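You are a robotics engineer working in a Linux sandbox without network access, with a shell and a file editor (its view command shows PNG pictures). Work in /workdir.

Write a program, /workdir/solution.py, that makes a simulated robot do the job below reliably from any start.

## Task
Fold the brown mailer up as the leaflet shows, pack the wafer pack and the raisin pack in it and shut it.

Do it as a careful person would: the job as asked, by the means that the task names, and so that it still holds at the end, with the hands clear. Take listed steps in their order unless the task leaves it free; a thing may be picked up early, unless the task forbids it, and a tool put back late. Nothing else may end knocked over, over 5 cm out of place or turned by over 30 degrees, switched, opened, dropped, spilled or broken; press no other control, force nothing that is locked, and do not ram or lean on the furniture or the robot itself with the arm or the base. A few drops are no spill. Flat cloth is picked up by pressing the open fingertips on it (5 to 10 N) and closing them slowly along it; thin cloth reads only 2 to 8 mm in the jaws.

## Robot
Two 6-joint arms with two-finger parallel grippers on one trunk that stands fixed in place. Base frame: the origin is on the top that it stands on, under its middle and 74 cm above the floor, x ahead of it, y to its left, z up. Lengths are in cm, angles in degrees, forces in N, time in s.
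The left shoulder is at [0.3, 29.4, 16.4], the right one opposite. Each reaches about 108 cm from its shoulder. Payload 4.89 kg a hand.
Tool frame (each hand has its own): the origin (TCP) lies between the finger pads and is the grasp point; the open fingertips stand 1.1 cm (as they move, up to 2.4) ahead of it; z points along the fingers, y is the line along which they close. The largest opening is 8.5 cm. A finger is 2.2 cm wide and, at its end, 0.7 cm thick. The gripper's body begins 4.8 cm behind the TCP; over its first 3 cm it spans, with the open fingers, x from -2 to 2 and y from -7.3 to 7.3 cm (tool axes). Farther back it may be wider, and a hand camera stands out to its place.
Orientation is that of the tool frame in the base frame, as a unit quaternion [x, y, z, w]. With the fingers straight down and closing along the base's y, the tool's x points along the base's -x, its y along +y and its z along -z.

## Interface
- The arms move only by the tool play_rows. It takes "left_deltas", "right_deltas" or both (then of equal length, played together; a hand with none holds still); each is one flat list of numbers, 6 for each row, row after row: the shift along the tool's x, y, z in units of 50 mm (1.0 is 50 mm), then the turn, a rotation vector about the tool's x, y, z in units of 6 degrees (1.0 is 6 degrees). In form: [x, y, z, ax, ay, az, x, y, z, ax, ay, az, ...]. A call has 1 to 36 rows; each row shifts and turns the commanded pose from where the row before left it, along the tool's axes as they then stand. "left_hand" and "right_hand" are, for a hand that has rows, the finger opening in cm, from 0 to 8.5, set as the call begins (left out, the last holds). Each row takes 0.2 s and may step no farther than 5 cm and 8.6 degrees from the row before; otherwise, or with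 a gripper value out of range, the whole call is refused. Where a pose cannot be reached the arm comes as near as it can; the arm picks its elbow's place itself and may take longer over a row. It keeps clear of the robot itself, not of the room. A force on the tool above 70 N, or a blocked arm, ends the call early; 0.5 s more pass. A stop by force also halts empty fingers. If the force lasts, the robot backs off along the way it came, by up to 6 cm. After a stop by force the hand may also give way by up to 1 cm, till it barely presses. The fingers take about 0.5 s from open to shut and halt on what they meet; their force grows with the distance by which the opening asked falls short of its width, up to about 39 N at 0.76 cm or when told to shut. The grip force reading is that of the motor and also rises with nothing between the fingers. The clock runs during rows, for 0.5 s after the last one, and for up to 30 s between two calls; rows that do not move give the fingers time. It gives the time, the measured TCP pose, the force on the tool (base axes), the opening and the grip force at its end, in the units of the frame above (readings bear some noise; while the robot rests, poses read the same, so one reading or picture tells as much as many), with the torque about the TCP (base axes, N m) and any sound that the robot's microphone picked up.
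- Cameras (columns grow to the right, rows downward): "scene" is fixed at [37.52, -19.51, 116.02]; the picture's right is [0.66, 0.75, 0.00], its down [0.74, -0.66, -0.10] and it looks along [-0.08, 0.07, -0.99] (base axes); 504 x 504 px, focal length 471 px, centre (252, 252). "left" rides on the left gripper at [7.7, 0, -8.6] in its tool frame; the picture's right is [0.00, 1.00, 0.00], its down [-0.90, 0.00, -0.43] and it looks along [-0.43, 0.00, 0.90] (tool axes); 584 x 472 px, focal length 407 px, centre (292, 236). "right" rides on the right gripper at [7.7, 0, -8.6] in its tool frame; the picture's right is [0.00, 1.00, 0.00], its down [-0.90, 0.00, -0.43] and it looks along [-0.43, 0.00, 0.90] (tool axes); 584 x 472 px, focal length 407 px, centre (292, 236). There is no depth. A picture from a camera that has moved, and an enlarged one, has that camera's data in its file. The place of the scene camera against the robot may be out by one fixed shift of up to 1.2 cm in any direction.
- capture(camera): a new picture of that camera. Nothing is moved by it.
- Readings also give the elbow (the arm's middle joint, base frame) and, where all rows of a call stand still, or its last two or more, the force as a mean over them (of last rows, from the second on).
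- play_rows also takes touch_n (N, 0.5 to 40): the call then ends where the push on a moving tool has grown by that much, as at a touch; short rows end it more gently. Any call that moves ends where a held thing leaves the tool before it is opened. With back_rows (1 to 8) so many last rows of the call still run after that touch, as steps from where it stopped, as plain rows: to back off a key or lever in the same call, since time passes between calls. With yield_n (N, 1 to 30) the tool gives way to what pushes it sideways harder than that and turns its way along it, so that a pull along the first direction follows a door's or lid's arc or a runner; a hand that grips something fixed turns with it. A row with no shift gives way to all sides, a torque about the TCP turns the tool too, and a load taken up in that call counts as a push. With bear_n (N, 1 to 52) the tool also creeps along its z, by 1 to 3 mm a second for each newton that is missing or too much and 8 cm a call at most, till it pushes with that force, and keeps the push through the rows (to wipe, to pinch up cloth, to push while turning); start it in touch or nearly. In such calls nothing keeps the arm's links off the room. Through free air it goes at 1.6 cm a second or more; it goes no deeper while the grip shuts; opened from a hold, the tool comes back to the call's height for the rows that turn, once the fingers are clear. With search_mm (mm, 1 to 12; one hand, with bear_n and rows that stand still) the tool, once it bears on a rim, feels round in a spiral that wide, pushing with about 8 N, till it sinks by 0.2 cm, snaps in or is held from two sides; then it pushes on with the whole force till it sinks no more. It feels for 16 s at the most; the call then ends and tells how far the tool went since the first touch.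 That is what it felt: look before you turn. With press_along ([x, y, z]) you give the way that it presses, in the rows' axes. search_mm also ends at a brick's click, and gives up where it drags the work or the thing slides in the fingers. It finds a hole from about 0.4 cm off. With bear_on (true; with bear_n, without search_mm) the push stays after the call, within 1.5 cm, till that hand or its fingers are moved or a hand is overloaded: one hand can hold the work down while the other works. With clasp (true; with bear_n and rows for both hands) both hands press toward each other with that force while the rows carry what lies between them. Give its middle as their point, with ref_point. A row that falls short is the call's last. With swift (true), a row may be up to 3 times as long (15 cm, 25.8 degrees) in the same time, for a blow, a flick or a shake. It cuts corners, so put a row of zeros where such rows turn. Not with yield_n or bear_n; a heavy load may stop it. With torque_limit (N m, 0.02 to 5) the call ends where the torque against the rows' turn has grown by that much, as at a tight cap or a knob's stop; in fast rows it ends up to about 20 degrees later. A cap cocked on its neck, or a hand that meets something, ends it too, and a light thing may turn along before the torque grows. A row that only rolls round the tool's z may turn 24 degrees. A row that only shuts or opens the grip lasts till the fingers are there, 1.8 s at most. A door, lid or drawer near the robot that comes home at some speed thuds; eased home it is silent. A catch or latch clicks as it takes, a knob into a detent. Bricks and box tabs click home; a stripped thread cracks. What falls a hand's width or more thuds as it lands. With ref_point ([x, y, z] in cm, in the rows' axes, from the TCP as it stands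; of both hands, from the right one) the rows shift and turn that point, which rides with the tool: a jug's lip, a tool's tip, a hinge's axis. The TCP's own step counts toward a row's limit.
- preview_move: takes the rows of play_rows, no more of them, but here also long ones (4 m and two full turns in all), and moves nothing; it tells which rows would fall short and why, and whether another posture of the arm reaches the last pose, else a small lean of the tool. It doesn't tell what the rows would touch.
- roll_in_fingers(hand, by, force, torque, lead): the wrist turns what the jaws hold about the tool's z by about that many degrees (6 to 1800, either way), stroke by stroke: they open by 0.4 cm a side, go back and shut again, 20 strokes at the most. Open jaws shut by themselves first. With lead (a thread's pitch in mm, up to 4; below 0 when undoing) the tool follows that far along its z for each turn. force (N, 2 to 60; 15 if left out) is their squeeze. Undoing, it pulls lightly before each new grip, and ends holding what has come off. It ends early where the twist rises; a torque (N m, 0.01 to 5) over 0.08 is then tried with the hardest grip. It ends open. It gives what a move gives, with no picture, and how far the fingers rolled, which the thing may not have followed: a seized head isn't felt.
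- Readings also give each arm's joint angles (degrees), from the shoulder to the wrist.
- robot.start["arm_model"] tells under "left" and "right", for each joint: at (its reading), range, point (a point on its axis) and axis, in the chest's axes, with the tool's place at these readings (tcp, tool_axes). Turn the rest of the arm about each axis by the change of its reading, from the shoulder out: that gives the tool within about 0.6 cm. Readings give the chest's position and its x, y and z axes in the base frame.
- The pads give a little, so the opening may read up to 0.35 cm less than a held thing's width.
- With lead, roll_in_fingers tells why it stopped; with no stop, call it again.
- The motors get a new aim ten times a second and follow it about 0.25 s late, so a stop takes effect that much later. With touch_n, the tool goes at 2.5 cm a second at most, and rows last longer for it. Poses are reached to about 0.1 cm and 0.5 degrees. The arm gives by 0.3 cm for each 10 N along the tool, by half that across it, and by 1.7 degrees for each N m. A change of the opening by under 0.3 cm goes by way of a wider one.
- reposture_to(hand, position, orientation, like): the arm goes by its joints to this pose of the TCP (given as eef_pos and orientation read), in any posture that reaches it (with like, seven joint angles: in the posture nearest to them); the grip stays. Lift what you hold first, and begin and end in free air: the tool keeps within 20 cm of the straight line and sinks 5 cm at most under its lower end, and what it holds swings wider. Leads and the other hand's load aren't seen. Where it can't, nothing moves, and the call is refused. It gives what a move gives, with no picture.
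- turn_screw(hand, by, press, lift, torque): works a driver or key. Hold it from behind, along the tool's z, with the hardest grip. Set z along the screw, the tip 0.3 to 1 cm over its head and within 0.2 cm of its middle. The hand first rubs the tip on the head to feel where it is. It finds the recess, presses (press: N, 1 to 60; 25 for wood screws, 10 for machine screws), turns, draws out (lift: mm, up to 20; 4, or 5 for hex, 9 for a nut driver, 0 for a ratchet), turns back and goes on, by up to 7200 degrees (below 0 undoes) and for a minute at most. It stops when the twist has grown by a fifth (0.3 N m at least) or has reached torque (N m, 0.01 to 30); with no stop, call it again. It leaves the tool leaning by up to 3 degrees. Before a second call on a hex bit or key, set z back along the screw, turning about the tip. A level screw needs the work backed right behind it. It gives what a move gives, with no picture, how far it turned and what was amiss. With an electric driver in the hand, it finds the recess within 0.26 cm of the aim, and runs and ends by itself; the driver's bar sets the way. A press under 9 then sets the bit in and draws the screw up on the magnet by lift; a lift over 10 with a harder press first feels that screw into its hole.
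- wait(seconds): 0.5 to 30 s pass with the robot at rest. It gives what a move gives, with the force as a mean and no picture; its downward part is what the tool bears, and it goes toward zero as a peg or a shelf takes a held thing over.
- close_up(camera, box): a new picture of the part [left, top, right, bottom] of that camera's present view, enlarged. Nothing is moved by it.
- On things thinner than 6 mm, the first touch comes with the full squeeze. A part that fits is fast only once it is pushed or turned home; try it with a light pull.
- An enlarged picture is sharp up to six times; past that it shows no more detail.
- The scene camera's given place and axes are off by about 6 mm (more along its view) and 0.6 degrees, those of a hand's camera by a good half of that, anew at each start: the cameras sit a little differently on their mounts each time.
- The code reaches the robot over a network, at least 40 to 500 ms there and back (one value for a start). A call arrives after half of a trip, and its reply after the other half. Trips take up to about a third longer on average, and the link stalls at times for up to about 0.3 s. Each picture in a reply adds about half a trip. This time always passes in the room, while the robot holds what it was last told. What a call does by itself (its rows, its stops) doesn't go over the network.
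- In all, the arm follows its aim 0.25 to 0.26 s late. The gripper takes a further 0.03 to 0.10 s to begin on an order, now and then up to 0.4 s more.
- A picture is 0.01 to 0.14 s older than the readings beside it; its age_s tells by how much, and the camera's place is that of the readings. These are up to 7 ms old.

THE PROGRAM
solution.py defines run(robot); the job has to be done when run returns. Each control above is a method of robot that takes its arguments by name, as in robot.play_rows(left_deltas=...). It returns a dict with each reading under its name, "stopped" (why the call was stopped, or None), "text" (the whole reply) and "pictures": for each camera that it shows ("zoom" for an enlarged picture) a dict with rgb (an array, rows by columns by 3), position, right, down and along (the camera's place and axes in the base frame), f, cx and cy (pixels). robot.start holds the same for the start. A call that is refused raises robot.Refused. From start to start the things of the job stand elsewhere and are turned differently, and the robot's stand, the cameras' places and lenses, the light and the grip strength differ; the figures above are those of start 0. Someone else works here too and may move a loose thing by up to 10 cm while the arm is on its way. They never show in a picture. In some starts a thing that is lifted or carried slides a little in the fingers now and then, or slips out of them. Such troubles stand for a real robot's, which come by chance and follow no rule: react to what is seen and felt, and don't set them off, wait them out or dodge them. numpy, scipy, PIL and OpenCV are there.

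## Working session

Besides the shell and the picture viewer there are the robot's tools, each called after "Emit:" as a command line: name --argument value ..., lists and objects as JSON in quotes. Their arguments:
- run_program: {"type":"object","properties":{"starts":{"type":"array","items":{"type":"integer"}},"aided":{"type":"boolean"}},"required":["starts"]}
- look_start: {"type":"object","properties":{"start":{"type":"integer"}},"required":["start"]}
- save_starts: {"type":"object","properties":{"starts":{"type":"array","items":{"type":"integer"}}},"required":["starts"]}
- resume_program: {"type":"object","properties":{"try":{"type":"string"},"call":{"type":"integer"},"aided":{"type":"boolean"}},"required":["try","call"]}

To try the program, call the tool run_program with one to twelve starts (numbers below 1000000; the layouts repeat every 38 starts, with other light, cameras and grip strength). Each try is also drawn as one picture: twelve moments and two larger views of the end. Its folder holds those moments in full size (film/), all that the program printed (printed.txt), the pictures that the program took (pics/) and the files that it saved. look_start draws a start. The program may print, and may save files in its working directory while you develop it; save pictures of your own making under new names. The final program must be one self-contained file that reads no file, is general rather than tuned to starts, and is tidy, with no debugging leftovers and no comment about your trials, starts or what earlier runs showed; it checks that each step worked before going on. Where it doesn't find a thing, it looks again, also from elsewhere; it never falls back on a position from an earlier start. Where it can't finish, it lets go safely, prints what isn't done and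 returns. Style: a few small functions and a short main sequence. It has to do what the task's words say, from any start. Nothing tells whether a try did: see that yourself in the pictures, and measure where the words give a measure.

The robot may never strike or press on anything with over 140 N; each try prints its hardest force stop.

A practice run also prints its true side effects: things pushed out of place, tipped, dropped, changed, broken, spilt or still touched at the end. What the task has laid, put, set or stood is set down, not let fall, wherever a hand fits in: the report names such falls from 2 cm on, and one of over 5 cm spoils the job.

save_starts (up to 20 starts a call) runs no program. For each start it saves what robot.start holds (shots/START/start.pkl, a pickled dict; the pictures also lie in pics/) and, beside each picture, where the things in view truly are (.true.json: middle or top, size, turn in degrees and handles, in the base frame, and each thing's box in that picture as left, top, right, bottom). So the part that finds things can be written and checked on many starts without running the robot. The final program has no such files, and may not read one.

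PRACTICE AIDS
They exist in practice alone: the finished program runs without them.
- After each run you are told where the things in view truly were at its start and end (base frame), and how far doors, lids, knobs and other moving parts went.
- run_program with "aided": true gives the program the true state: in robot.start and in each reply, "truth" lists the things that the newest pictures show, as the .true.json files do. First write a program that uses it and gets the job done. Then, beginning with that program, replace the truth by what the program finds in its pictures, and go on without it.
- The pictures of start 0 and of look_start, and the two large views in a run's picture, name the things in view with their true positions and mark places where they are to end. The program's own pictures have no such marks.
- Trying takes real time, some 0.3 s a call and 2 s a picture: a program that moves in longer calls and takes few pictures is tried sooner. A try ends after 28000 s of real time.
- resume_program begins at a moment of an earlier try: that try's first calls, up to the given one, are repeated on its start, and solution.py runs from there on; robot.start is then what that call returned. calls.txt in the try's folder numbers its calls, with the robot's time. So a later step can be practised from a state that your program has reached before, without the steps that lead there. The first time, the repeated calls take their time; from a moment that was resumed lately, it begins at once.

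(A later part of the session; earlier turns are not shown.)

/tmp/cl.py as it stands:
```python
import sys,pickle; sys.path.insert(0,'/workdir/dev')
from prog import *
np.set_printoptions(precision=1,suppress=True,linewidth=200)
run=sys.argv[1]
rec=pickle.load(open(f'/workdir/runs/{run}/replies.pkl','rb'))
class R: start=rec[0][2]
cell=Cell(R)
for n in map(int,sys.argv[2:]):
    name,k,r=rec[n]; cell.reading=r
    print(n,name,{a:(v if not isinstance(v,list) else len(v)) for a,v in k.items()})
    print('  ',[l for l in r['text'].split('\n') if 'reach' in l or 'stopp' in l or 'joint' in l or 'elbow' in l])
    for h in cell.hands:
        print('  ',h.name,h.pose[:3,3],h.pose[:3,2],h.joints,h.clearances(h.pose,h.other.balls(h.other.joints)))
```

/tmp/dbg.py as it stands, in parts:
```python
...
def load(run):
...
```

```bash
cd /workdir; tail -22 runs/099_start221/log.txt | cut -c1-150; echo; tail -20 runs/099_start225/log.txt | cut -c1-150; echo; tail -32 runs/099_start223/log.txt | cut -c1-200; python /tmp/cl.py 099_start223 260 261 276 277 278 | grep -v "^   \['" ; python - <<'E'
import pickle,numpy as np,cv2
ims=[]
for s in (221,225):
    rec=pickle.load(open(f'/workdir/runs/099_start{s}/replies.pkl','rb'))
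    ims.append([p['rgb'] for n,k,r in rec if n=='capture' for c,p in r['pictures'].items() if c!='scene'][-1])
cv2.imwrite('/tmp/a.png',np.hstack(ims)[...,::-1])
E
```

```text
306 pick>travel   r:34.8,-45.1,12.3 F0,0,-0 o8.52/0 | 
307 move_pack>pick capture right  | 
    = spot_pack 27.75,-45.26,0.23 True
308 move_pack>pick   r:30.4,-44.9,5.3 F-0,0,-0 o8.52/0 | 
309 move_pack>pick   r:29.0,-45.1,2.9 F1,0,1 o8.52/0 | 
310 pick>grip   r:29.1,-45.1,2.9 F-2,1,3 o3.95/19 | 
311 deliver>carry   r:25.9,5.2,11.9 F0,-0,-1 o3.95/18 | 
312 deliver>carry   r:26.0,5.3,4.4 F-0,0,0 o3.95/18 | 
313 deliver>carry   r:25.9,5.4,3.9 F0,0,-0 o3.95/18 | !! touch 4
314 move_pack>deliver   r:26.0,5.3,4.0 F0,-0,-1 o3.95/18 | 
315 deliver>grip   r:26.0,5.3,4.0 F-0,1,-0 o4.84/0 | 
316 move_pack>deliver   r:29.3,3.6,12.3 F1,1,0 o4.84/0 | 
317 deliver>look_into capture right  | 
    = spot_pack 25.68,4.47,64.39 True
    = look_into 0.72,-0.42 
318 push_back>travel   r:28.6,2.8,14.0 F1,0,1 o0.0/26 | 
319 push_back>travel   r:28.0,2.5,11.2 F0,0,-0 o0.0/26 | 
320 pack_box>push_back   r:27.9,2.5,4.5 F-5,-9,36 o0.0/22 | 
321 pack_box>push_back   r:27.8,2.7,4.5 F-1,1,4 o0.0/22 | !! stopped in row 3 (right hand): the force on the tool passed its limit at 70 N (the readin
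322 back_off>grip   r:27.8,2.7,4.5 F0,-0,-0 o5.48/0 | 
323 let_go>back_off   r:27.2,2.8,9.3 F-0,0,1 o5.48/0 | 
324 let_go   r:27.1,2.6,28.8 F0,-0,0 o5.48/0 | 

317 move_pack>pick capture left  | 
    = spot_pack 23.46,54.28,172.17 True
318 move_pack>pick   l:25.9,53.9,5.6 F0,1,-1 o8.48/0 | 
319 move_pack>pick   l:24.4,54.1,3.0 F-1,-0,-0 o8.48/0 | 
320 pick>grip   l:24.4,54.1,3.0 F1,-0,0 o3.96/20 | 
321 deliver>carry   l:22.1,-5.2,11.6 F-0,0,-1 o3.96/20 | 
322 deliver>carry   l:22.0,-5.1,3.9 F0,0,-1 o3.96/20 | 
323 deliver>carry   l:22.1,-5.1,3.8 F-1,-1,-0 o3.96/20 | !! touch 4
324 move_pack>deliver   l:22.1,-5.1,3.8 F1,-0,-1 o3.96/19 | 
325 deliver>grip   l:22.1,-5.1,3.8 F-0,-1,-0 o4.84/0 | 
326 move_pack>deliver   l:25.9,-3.6,12.1 F0,0,0 o4.84/0 | 
327 deliver>look_into capture left  | 
    = spot_pack 21.97,-4.72,115.11 True
    = look_into -0.85,-0.12 
328 push_back>travel   l:24.9,-2.6,14.0 F-0,-1,0 o0.0/19 | 
329 push_back>travel   l:24.6,-2.5,11.2 F0,0,0 o0.0/19 | 
330 pack_box>push_back   l:24.5,-2.6,4.6 F0,0,1 o0.0/19 | !! stopped in row 5 (left hand): the force on the tool passed its limit at 70 N (the reading
331 back_off>grip   l:24.5,-2.6,4.5 F-1,-0,-0 o5.49/0 | 
332 let_go>back_off   l:24.0,-2.8,9.5 F-0,-0,-1 o5.49/0 | 
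333 let_go   l:23.8,-2.9,28.9 F1,-0,1 o5.49/0 | 

253 seat_tabs>bear   r:20.2,7.1,3.2 F-6,-10,45 o0.99/14 | 
254 fold_side>seat_tabs   r:20.1,7.1,5.4 F1,-0,-1 o2.99/0 | 
255 fold_side>seat_tabs   r:24.3,7.2,11.0 F-0,-0,0 o2.99/0 | 
256 rest>travel   r:29.9,-24.9,29.0 F-2,1,0 o2.99/0 | 
257 rest>travel   r:30.0,-25.0,28.1 F-0,-0,0 o2.99/0 | 
258 slide_box   l:22.3,25.0,3.9 F1,-0,0 o0.93/38 | 
259 slide_box   l:13.2,14.0,4.2 F1,1,-0 o0.93/38 | 
260 slide_box>press   l:13.2,14.0,3.5 F0,0,-0 o0.93/38 | 
261 press>bear   l:13.3,13.9,3.5 F-0,0,16 o0.93/38 | !! left hand out of reach, approached as far as the arm can: row 2 (row 2: the arm would meet the robot's body; short by 0.0 cm and 0.0 degrees)
262 fold_wing>travel   r:22.0,-15.3,29.0 F-0,-0,-1 o5.01/0 | 
263 fold_wing>travel   r:22.0,-15.3,8.9 F0,-0,-0 o5.01/0 | 
264 fold_wing   r:18.3,-4.3,11.3 F1,-0,0 o5.01/1 | 
265 fold_wing   r:18.4,-4.2,11.5 F2,0,-0 o3.02/1 | 
266 fold_wing   r:18.4,-4.2,11.5 F1,0,1 o1.58/1 | 
267 fold_wing   r:18.4,-4.2,11.5 F1,3,1 o0.79/2 | 
268 fold_wing wait   | 
269 fold_wing   r:24.6,-8.6,11.9 F1,0,-0 o5.0/0 | 
270 fold_tuck_flap>travel   r:13.3,-7.7,29.0 F-1,0,-1 o8.52/0 | 
271 fold_tuck_flap>travel   r:12.2,-6.3,29.1 F-1,1,-0 o8.52/0 | 
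272 fold_tuck_flap>travel   r:12.3,-6.4,26.2 F0,-0,1 o8.52/0 | 
273 fold_tuck_flap   r:14.0,-4.5,19.9 F-0,-1,1 o8.52/0 | 
274 fold_tuck_flap>grip   r:14.0,-4.5,19.9 F-0,-0,1 o0.3/32 | 
275 fold_tuck_flap   r:16.4,-2.3,16.5 F2,-2,4 o0.34/33 | 
276 fold_tuck_flap wait   | 
277 fold_tuck_flap   r:16.4,-2.3,16.6 F1,-0,2 o0.28/32 | !! stopped in row 2 (left hand): the arm was blocked (arm near the robot's body); the commanded pose is now the measured one
278 fold_tuck_flap>press   l:13.5,13.9,3.2 F-1,0,2 o0.93/38 | !! stopped in row 1 (left hand): the arm was blocked (arm near the robot's body); the commanded pose is now the measured one
279 back_off>grip   l:13.5,13.9,3.2 F-0,1,0 o5.48/0 | 
280 let_go>back_off   l:15.3,15.7,7.5 F0,1,0 o5.48/0 | 
281 let_go   l:15.1,15.7,29.0 F0,0,0 o5.48/0 | 
282 back_off>grip   r:16.4,-2.3,16.6 F-1,-0,1 o5.57/0 | 
283 let_go>back_off   r:19.9,1.1,17.6 F1,-1,0 o5.57/0 | 
284 let_go   r:19.8,1.1,29.1 F-0,-0,0 o5.57/0 | 
260 play_rows {'left_deltas': 36}
   left [13.2 14.   3.5] [-0.4 -0.4 -0.9] [ 18.6 -19.8 158.4 124.1  63.3  59.7] [ 3.6 -0.   9.1 27.2 16.6  8.6 17.2 98.  97. ]
   right [ 30. -25.  28.] [ 0. -0. -1.] [  8.3 -32.8 122.7  89.9  90.1 -81.4] [39.3 14.7 14.4 27.2 13.8  3.3 45.2 98.  97. ]
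261 play_rows {'left_deltas': 30, 'bear_n': 25, 'press_along': 3, 'bear_on': True}
   left [13.3 13.9  3.5] [-0.4 -0.4 -0.9] [ 18.  -19.1 158.3 123.9  62.8  58.8] [ 3.7  0.1  9.3 27.3 16.4  9.  17.  98.  97. ]
   right [ 30. -25.  28.] [ 0. -0. -1.] [  8.3 -32.8 122.7  89.9  90.1 -81.4] [39.3 14.7 14.4 27.3 13.8  3.3 45.2 98.  97. ]
276 wait {'seconds': 2}
   left [13.5 13.9  3.2] [-0.4 -0.4 -0.9] [ 18.  -18.5 158.7 125.5  62.9  59.2] [ 3.3 -0.2  9.2  0.5 16.2  9.1 16.8 98.  97. ]
   right [16.4 -2.3 16.5] [-0.7 -0.7 -0.2] [ 51.8  37.1  83.2  40.4  82.9 -88.6] [69.2 17.7  6.6  0.5  1.8 12.7 12.7 98.  97. ]
277 play_rows {'right_deltas': 42}
   left [13.5 13.9  3.2] [-0.4 -0.4 -0.9] [ 17.9 -18.5 158.7 125.4  62.8  58.9] [ 3.3 -0.2  9.3  0.6 16.2  9.1 16.8 98.  97. ]
   right [16.4 -2.3 16.6] [-0.7 -0.7 -0.2] [ 51.8  36.5  83.4  41.1  82.9 -88.2] [69.4 17.9  6.7  0.6  2.1 12.8 13.2 98.  97. ]
278 play_rows {'left_deltas': 36}
   left [13.5 13.9  3.2] [-0.4 -0.4 -0.9] [ 18.1 -18.3 158.5 125.4  62.9  59. ] [ 3.5 -0.1  9.2  0.6 16.2  9.1 16.8 98.  97. ]
   right [16.5 -2.3 16.6] [-0.7 -0.7 -0.2] [ 51.6  36.5  83.4  41.1  82.8 -88.4] [69.4 17.9  6.8  0.6  2.1 12.7 13.2 98.  97. ]
```

View /tmp/a.png

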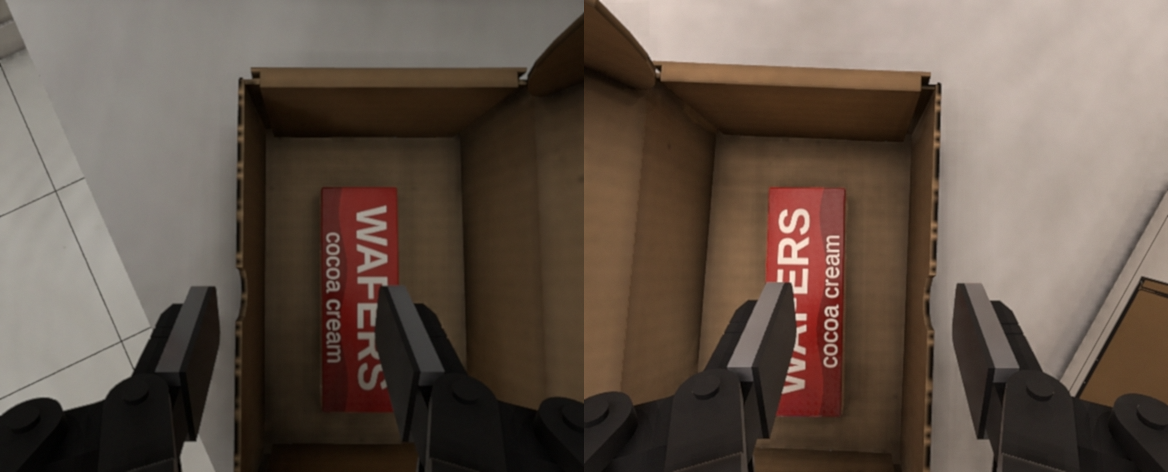

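```bash
cd /workdir && wc -l dev/prog.py && sed -n 1,420p dev/prog.py
```

```text
1247 dev/prog.py
"""Folds a roll-end mailer, puts the wafer pack and the raisin pack in it and shuts it.

Lengths are in cm, angles in degrees, and poses are 4x4 matrices. The mailer's frame lies on the
table under the middle of its floor, with X along the floor's long side and Y toward the lid.
Each step is written for a hand that works at +X; the other hand gets a mirrored frame.
"""
import contextlib
import itertools
import re

import cv2
import numpy as np
from scipy.spatial.transform import Rotation


class Failure(Exception):
    """A step did not work."""


def check(ok, trouble):
    if not ok:
        raise Failure(trouble)


# ---------------------------------------------------------------- poses

inv = np.linalg.inv
FLIP_X, FLIP_Y = np.diag([-1.0, 1, 1, 1]), np.diag([1.0, -1, 1, 1])


def polar(angle):
    return np.array([np.cos(np.radians(angle)), np.sin(np.radians(angle))])


def move(x=0, y=0, z=0):
    return np.array([[1.0, 0, 0, x], [0, 1, 0, y], [0, 0, 1, z], [0, 0, 0, 1]])


def turn(i, j, angle):
    pose, (c, s) = np.eye(4), polar(angle)
    pose[i, i], pose[i, j], pose[j, i], pose[j, j] = c, -s, s, c
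    return pose


def rx(angle):
    return turn(1, 2, angle)


def ry(angle):
    return turn(2, 0, angle)


def rz(angle):
    return turn(0, 1, angle)


def flat(x, y, yaw):
    return move(x, y) @ rz(yaw)


def unflat(pose):
    return np.array([pose[0, 3], pose[1, 3], np.degrees(np.arctan2(pose[1, 0], pose[0, 0]))])


def wrap(angle, period=360):
    return (angle + period / 2) % period - period / 2


def proper(pose):
    """The gripper is symmetric about its xz plane, so a mirrored pose has a real twin."""
    return pose @ FLIP_Y if np.linalg.det(pose) < 0 else pose


def raised(pose, height):
    return move(z=max(0, height - pose[2, 3])) @ pose


def step(a, b):
    """Shift and rotation vector from a to b, in a's axes."""
    change = inv(a) @ b
    return change[:3, 3], Rotation.from_matrix(change[:3, :3]).as_rotvec(degrees=True)


def between(a, b, share):
    shift, spin = step(a, b)
    change = move(*shift * share)
    change[:3, :3] = Rotation.from_rotvec(spin * share, degrees=True).as_matrix()
    return a @ change


def line(start, goals, cm, deg):
    """The poses from start through the goals, in steps of at most that size."""
    path = [start]
    for goal in map(proper, goals):
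        last = path[-1]
        shift, spin = step(last, goal)
        count = max(1, int(np.ceil(max(np.linalg.norm(shift) / cm, np.linalg.norm(spin) / deg))))
        path += [between(last, goal, (k + 1) / count) for k in range(count)]
    return path[1:]


def slide(*places, count=6):
    """Frames on the table through places given as (x, y, yaw)."""
    places = np.c_[np.array(places)[:, :2], np.unwrap([place[2] for place in places], period=360)]
    return [flat(*p) for a, b in zip(places, places[1:]) for p in np.linspace(a, b, count + 1)[1:]]


def down(camera, toward=0, lean=0):
    """Fingers down, the camera at one azimuth and the wrist leaning toward another."""
    return rz(toward) @ ry(lean) @ rz(camera - toward) @ rx(180)


def tips(point, attitude, opening=0, finger=0):
    """The pose that puts one fingertip (finger = 1 or -1), or the middle between both, at a point."""
    ahead = 5.7 * np.sqrt(1 - (opening / 11.4 - 0.106) ** 2) - 3.29
    return move(*point) @ attitude @ move(0, -finger * opening / 2, -ahead)


# ---------------------------------------------------------------- the arms

BASE = np.array([6, 42, 16.4])
FLANGE = rz(180) @ rx(-90)
LIMITS = np.array([[-168, -93, 14, -64, -168, -173], [168, 110, 162, 271, 168, 173]])
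CAPSULES = [  # link, from, to, radius
    (0, (0, 0, -14), (0, 0, 2), 6), (1, (0, 10, 0), (0, -2, 0), 6), (1, (0, 0, 0), (0, 0, 40), 5),
    (2, (0, -14, 0), (0, 1.7, 0), 5.8), (2, (0, 0, 1), (0, 0, 39), 3.8), (3, (0, 2, 0), (0, -12, 0), 4),
    (3, (-1, -12.7, 0), (11, -12.7, 0), 4), (5, (0, 0, -26.2), (0, 0, -14.2), 4),
    (5, (0, 0, -14), (0, 0, -8), 3.75), (5, (0, -4.3, -6.3), (0, 4.3, -6.3), 2.2),
    (5, (8, 0, -9.6), (8, 0, -9.7), 2), (5, (0, 0, -5), (0, 0, 0), 2), (5, (-3.7, 0, -9.6), (-3.6, 0, -9.6), 1)]
BALLS = np.array([(link, radius, *p, 1) for link, a, b, radius in CAPSULES
                  for p in np.linspace(a, b, int(np.linalg.norm(np.subtract(a, b)) / 2) + 2)])
LINK = BALLS[:, 0].astype(int)
ASIDE = np.array([move(*place) @ down(90) for place in ((34, 36, 36), (38, 30, 58), (34, 48, 58), (25, 53, 58), (30, 18, 58), (18, 12, 62))])
GIVE = 0.03  # cm for each newton
LOW, HIGH = 14, 29  # the tool travels over the flat blank, or over the raised lid
LEAFLET_BERTH = np.array([0, 0, 0, 0, 3.5, 0, 0, 0, 0])
POST = np.array([(0, 0, z, 5 if z <= 10 else 2) for z in range(0, 100, 2)], float)


def links(q):
    """The frames of the left arm's links; the right arm is its mirror image."""
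    joints = [move(*BASE) @ rz(-q[0]), move(y=-13.8) @ ry(q[1]), move(0, 13.1, 42.5) @ ry(q[2]),
              move(z=39.2) @ ry(-q[3]), move(10, -12.7) @ rx(q[4]), move(y=-24.2) @ ry(q[5]) @ FLANGE]
    return np.array(list(itertools.accumulate(joints, np.matmul)))


def solve(pose):
    """The left arm's joint angles for a pose, elbow up, or None."""
    wrist = pose[:3, 3] - 24.2 * pose[:3, 2] - BASE
    radius = np.sqrt(max(wrist[0] ** 2 + wrist[1] ** 2 - 13.4 ** 2, 0))
    pan = wrap(np.degrees(np.arctan2(-13.4, radius) - np.arctan2(wrist[1], wrist[0])))
    tool = rz(pan) @ pose
    bend = np.degrees(np.arccos(np.clip(-tool[1, 2], -1, 1)))
    pitch = np.degrees(np.arctan2(-tool[0, 2], -tool[2, 2]))
    roll = rx(-bend) @ ry(-pitch) @ tool @ FLANGE.T
    u, v = np.array([radius, wrist[2]]) - 10 * polar(-pitch)
    cosine = (u * u + v * v - 42.5 ** 2 - 39.2 ** 2) / (2 * 42.5 * 39.2)
    if radius == 0 or abs(cosine) > 1:
        return None
    elbow = np.degrees(np.arccos(cosine))
    shoulder = np.degrees(np.arctan2(u, v) - np.arctan2(39.2 * polar(elbow)[1], 42.5 + 39.2 * cosine))
    return np.array([pan, shoulder, elbow, (shoulder + elbow - pitch + 76) % 360 - 76, bend,
                     np.degrees(np.arctan2(roll[0, 2], roll[0, 0]))])


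def gap(a, b):
    """The least distance between two sets of balls."""
    return (np.linalg.norm(a[:, None, :3] - b[None, :, :3], axis=2) - a[:, None, 3] - b[None, :, 3]).min(initial=99)


class Cell:
    """The robot, its last readings and what its arms have to keep clear of."""

    def __init__(self, robot):
        self.robot, self.reading = robot, robot.start
        self.hands = Hand(self, "left", np.eye(4)), Hand(self, "right", FLIP_Y)
        self.hands[0].other, self.hands[1].other = self.hands[::-1]
        self.leaflet_feet = [34.5, -6.5]
        self.walls = np.array([[-28, -62], [60.5, 62]])
        self.box = np.empty((0, 4))
        self.height = LOW

    def wait(self, seconds):
        self.reading = self.robot.wait(seconds=seconds)

    def look(self, camera):
        """A new picture, sorted into colours, with the arms blanked out."""
        picture = dict(self.robot.capture(camera=camera)["pictures"][camera])
        arms = [hand.balls(hand.joints)[(LINK < 5) | (hand.name != camera)] for hand in self.hands]
        return sort_colours(picture, np.vstack(arms))


class Hand:
    def __init__(self, cell, name, side):
        self.cell, self.name, self.side, self.other = cell, name, side, None
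        self.aim, self.clicks, self.load = self.pose, 0, 0

    @property
    def pose(self):
        pose = move(*self.cell.reading[self.name + "_eef_pos"])
        pose[:3, :3] = Rotation.from_quat(self.cell.reading[self.name + "_orientation"]).as_matrix()
        return pose

    @property
    def force(self):
        return np.array(self.cell.reading[self.name + "_contact_force"])

    @property
    def opening(self):
        return self.cell.reading[self.name + "_opening"]

    @property
    def joints(self):
        return self.solve(self.pose)

    def facing(self, mailer):
        """The mailer's frame with +X toward this hand."""
        return mailer if mailer[1, 0] * self.side[1, 1] > 0 else mailer @ FLIP_X

    def mirror(self, place):
        """A place of the mailer that suits the left hand, as it suits this one."""
        return place if self.name == "left" else (place[0], -place[1], 180 - place[2])

    def solve(self, pose):
        return solve(proper(self.side @ pose))

    def balls(self, q):
        centres = np.einsum("nij,nj->ni", self.side @ links(q)[LINK], BALLS[:, 2:])
        return np.c_[centres[:, :3], BALLS[:, 1]]

    def clearances(self, pose, other):
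        """The spare room to the joint limits, the arm itself, the post, the other arm, leaflet, walls, table and box."""
        q = self.solve(pose)
        if q is None:
            return np.full(9, -99.0)
        arm = self.balls(q)
        x, y, z, radius = arm[LINK > 1].T
        flat_place = np.c_[x, y]
        slopes = [(0.5 * z - np.sign(foot) * (x - foot)) / 1.12 for foot in self.cell.leaflet_feet]
        leaflet = np.max([np.min(slopes, axis=0), z - 27, abs(y) - np.where(x > 20, 44, 34)], axis=0)
        return np.array([min((q - LIMITS[0]).min(), (LIMITS[1] - q).min()),
                         min(gap(arm[LINK == 3], arm[LINK <= 1]) - 4.4, gap(arm[LINK == 5], arm[LINK <= 1]) - 5.4),
                         gap(arm, POST) - 2, gap(arm, other) - 4.5, (leaflet - radius).min() + 0.5,
                         (np.minimum(flat_place - self.cell.walls[0], self.cell.walls[1] - flat_place).min(axis=1) - radius).min(),
                         (arm[LINK == 3] @ (0, 0, 1, -1)).min() - 3,
                         gap(arm[LINK < 5], self.cell.box) - 1, gap(arm[LINK == 5], self.cell.box) - 2])

    def room(self, path, other=None, hopeless=-9):
        """The least clearance along a path, with the other hand at a given pose or where it is. The tool may be in the box."""
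        q, least = self.other.joints if other is None else self.other.solve(other), 2
        if q is None:
            return -99
        arm = self.other.balls(q)
        for pose in path[::-1]:
            least = min(least, self.clearances(pose, arm)[:-1].min())
            if least <= hopeless:
                return least
        return least if np.all(np.abs(np.diff([self.solve(pose)[5] for pose in path])) < 170) else -99

    def route(self, start, goal, height, other=None, attempts=1500):
        """A clear path by the joints that keeps the tool at or above a height, or None.

        Detours grow from both ends till they meet. The first ones tried give the leaflet a wide berth.
        """
        def passing(a, b, spacing):
            return np.linspace(a, b, int(np.abs(a - b).max() / spacing) + 2)

        def pose_at(q):
            return raised(proper(self.side @ links(q)[-1]), height)

        def clear_at(q):
            needs = [room + berth * np.abs(q - end).max() / 40 for end, room in zip(ends, rooms)] + [berth + 0.5]
            return (self.clearances(pose_at(q), arm) >= np.min(needs, axis=0) - 0.3).all()

        def clear(a, b):
            return all(map(clear_at, passing(b, a, 4)))
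        if self.room([goal], other) < -3 or self.solve(start) is None:
            return None
        arm, random = self.other.balls(self.other.solve(self.other.pose if other is None else other)), np.random.default_rng(0)
        ends, rooms = [self.solve(start), self.solve(goal)], [self.clearances(start, arm), self.clearances(goal, arm)]
        trees = [[[end]] for end in ends]
        for attempt in range(attempts):
            berth = LEAFLET_BERTH * (attempt < 60)
            own, others = trees[attempt % 2], trees[1 - attempt % 2]
            branch = own[random.integers(len(own)) * (attempt > 120)]
            branch = branch + [branch[-1] + random.normal(size=6) * (15, 15, 15, 15, 6, 6) * (attempt % 60 > 0)]
            if clear(*branch[-2:]):
                own.append(branch)
                rest = min(others, key=lambda twig: np.abs(twig[-1] - branch[-1]).max() + 15 * len(twig))
                if clear(branch[-1], rest[-1]):
                    postures = (branch + rest[::-1])[::-1 if attempt % 2 else 1]
                    return thinned([pose_at(q) for a, b in zip(postures, postures[1:]) for q in passing(a, b, 2)])
        return None

    def play(self, path, opening=None, **options):
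        """Plays one row for each pose and returns the last reply. Goes on after a jolt that stops the other, holding hand."""
        if opening is not None:
            options[self.name + "_hand"] = float(opening)
        self.load, jolts, stops = 0, 0, 0
        while path:
            path = line(self.aim, path, 4.9, 8.5)
            poses = [self.aim] + path[:36]
            rows = np.ravel([np.r_[shift / 5, spin / 6] for shift, spin in map(step, poses, poses[1:])])
            reply = self.cell.reading = self.cell.robot.play_rows(**{self.name + "_deltas": rows.tolist()}, **options)
            text, stop, self.aim, path = reply["text"], reply["stopped"], poses[-1], path[36:]
            self.clicks += text.count("click")
            if stop and "as much as was asked" in stop:
                way = self.aim[:3, 3] - poses[0][:3, 3]
                self.aim = between(poses[0], self.aim, (self.pose - poses[0])[:3, 3] @ way / (way @ way))
                break
            if stop or "out of reach" in text:
                self.aim = self.pose
            elif "bear_n" in options:
                self.aim = move(z=(self.pose - self.aim)[2, 3] - GIVE * self.force[2]) @ self.aim
            shift, spin = map(np.linalg.norm, step(self.aim, poses[-1]))
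            check("out of reach" not in text or shift < 2 and spin < 6, f"the {self.name} arm fell short of a pose")
            if stop and "left the tool" not in stop:
                jolts, self.other.aim = jolts + 1, self.other.pose
                check(f"{self.other.name} hand" in stop and self.other.load and jolts < 3, stop)
                self.other.press(self.other.load)
            if stop:
                path, stops = poses[int(re.search(r"row (\d+)", stop)[1]) + (stops > 2):] + path, stops + 1
        return reply

    def go(self, *goals, cm=4, deg=7, still=0, **options):
        return self.play(line(self.aim, goals, cm, deg) + [goals[-1]] * still, **options)

    def grip(self, opening):
        return self.play([self.aim] * 3, opening)

    def back_off(self, opening, distance=7):
        """Opens the jaws and draws them back along the fingers."""
        self.grip(opening)
        self.go(self.pose @ move(z=-distance))

    def travel(self, goal, opening=None, height=None):
        """Up, across by the joints and down to the goal."""
        height = height or self.cell.height
        start, end = raised(self.aim, height), raised(proper(goal), height)
        across = self.route(start, end, height)
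        check(across, f"no clear way for the {self.name} arm")
        self.play([start, *across, end], opening)
        self.aim = self.pose
        self.go(goal)

    def rest(self):
        self.travel(self.side @ move(30, 25, 28) @ down(90))

    def make_way(self, other_path=()):
        """Goes high and aside, to where the other hand has most room for that path."""
        poses = [(self.side @ pose,) for pose in ASIDE]
        pose, = best(poses, lambda pose: min(self.room([pose]), self.other.room(other_path, pose)), "the arms are in each other's way")
        if np.abs(self.aim - proper(pose)).max() > 0.5:
            self.travel(pose)

    def bear(self, newtons, rows, **options):
        self.play([self.aim] * rows, bear_n=newtons, press_along=(-self.aim[2, :3]).tolist(), **options)

    def press(self, newtons):
        """Presses down and keeps the push while the other hand works."""
        self.go(move(z=-0.7) @ self.aim, cm=0.12)
        self.bear(newtons, 5, bear_on=True)
        check(self.force[2] > newtons / 2, "nothing lay under the holding hand")
        self.load = newtons

    def holding(self, mailer):
        """A function that gives the mailer's frame as this hand gives way with it."""
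        start = self.pose
        return lambda: move(*(self.pose - start)[:2, 3]) @ mailer


def thinned(path):
    """Drops the poses that a row of full length can step over."""
    kept = path[:1]
    for pose, following in zip(path[1:], path[2:]):
        shift, spin = step(kept[-1], following)
        if np.linalg.norm(shift) > 4.9 or np.linalg.norm(spin) > 8.5:
            kept.append(pose)
    return kept[1:] + path[-1:]


def best(options, room, trouble, enough=2):
    """The first option with enough room, or else the one with the most."""
    scored = []
    for option in options:
        scored.append((room(*option), option))
        if scored[-1][0] >= enough:
            break
    score, option = max(scored, key=lambda pair: pair[0])
    check(score > -0.5 or not trouble, trouble)
    return option


# ---------------------------------------------------------------- seeing

HALF_BLANK = [(9, -11.87), (11.7, -11.5), (14.05, -10.05), (14.05, -5.85), (15.63, -5.78), (16.3, -5.35), (22.5, -5.1),
              (22.5, 5.1), (16.3, 5.35), (15.63, 5.78), (14.1, 5.85), (14.1, 10.05), (11.7, 11.5), (8.22, 12),
              (9.5, 12.55), (10.9, 13.4), (12.3, 14.8), (13.65, 16.7), (13.65, 20.2), (8.45, 22.2), (7.95, 22.89),
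              (7.95, 27), (6.4, 28.55)]
BLANK = np.array([(x, y, 0.25) for x, y in HALF_BLANK + [(-x, y) for x, y in HALF_BLANK[::-1]]])
PACKS = {"wafer": (11.5, 4.0), "raisin": (6.2, 4.2)}


def placed(pose, points):
    return points @ pose[:3, :3].T + pose[:3, 3]


def project(picture, points):
    rays = points - picture["position"]
    scale = picture["f"] / np.maximum(rays @ picture["along"], 1)
    return np.stack([picture["cx"] - 0.5 + scale * (rays @ picture["right"]),
                     picture["cy"] - 0.5 + scale * (rays @ picture["down"])], axis=-1)


def unproject(picture, rows, columns, z):
    rays = (picture["along"] * picture["f"] + np.outer(columns + 0.5 - picture["cx"], picture["right"])
            + np.outer(rows + 0.5 - picture["cy"], picture["down"]))
    return (picture["position"] + rays * (z - picture["position"][2]) / rays[:, 2:])[:, :2]
```

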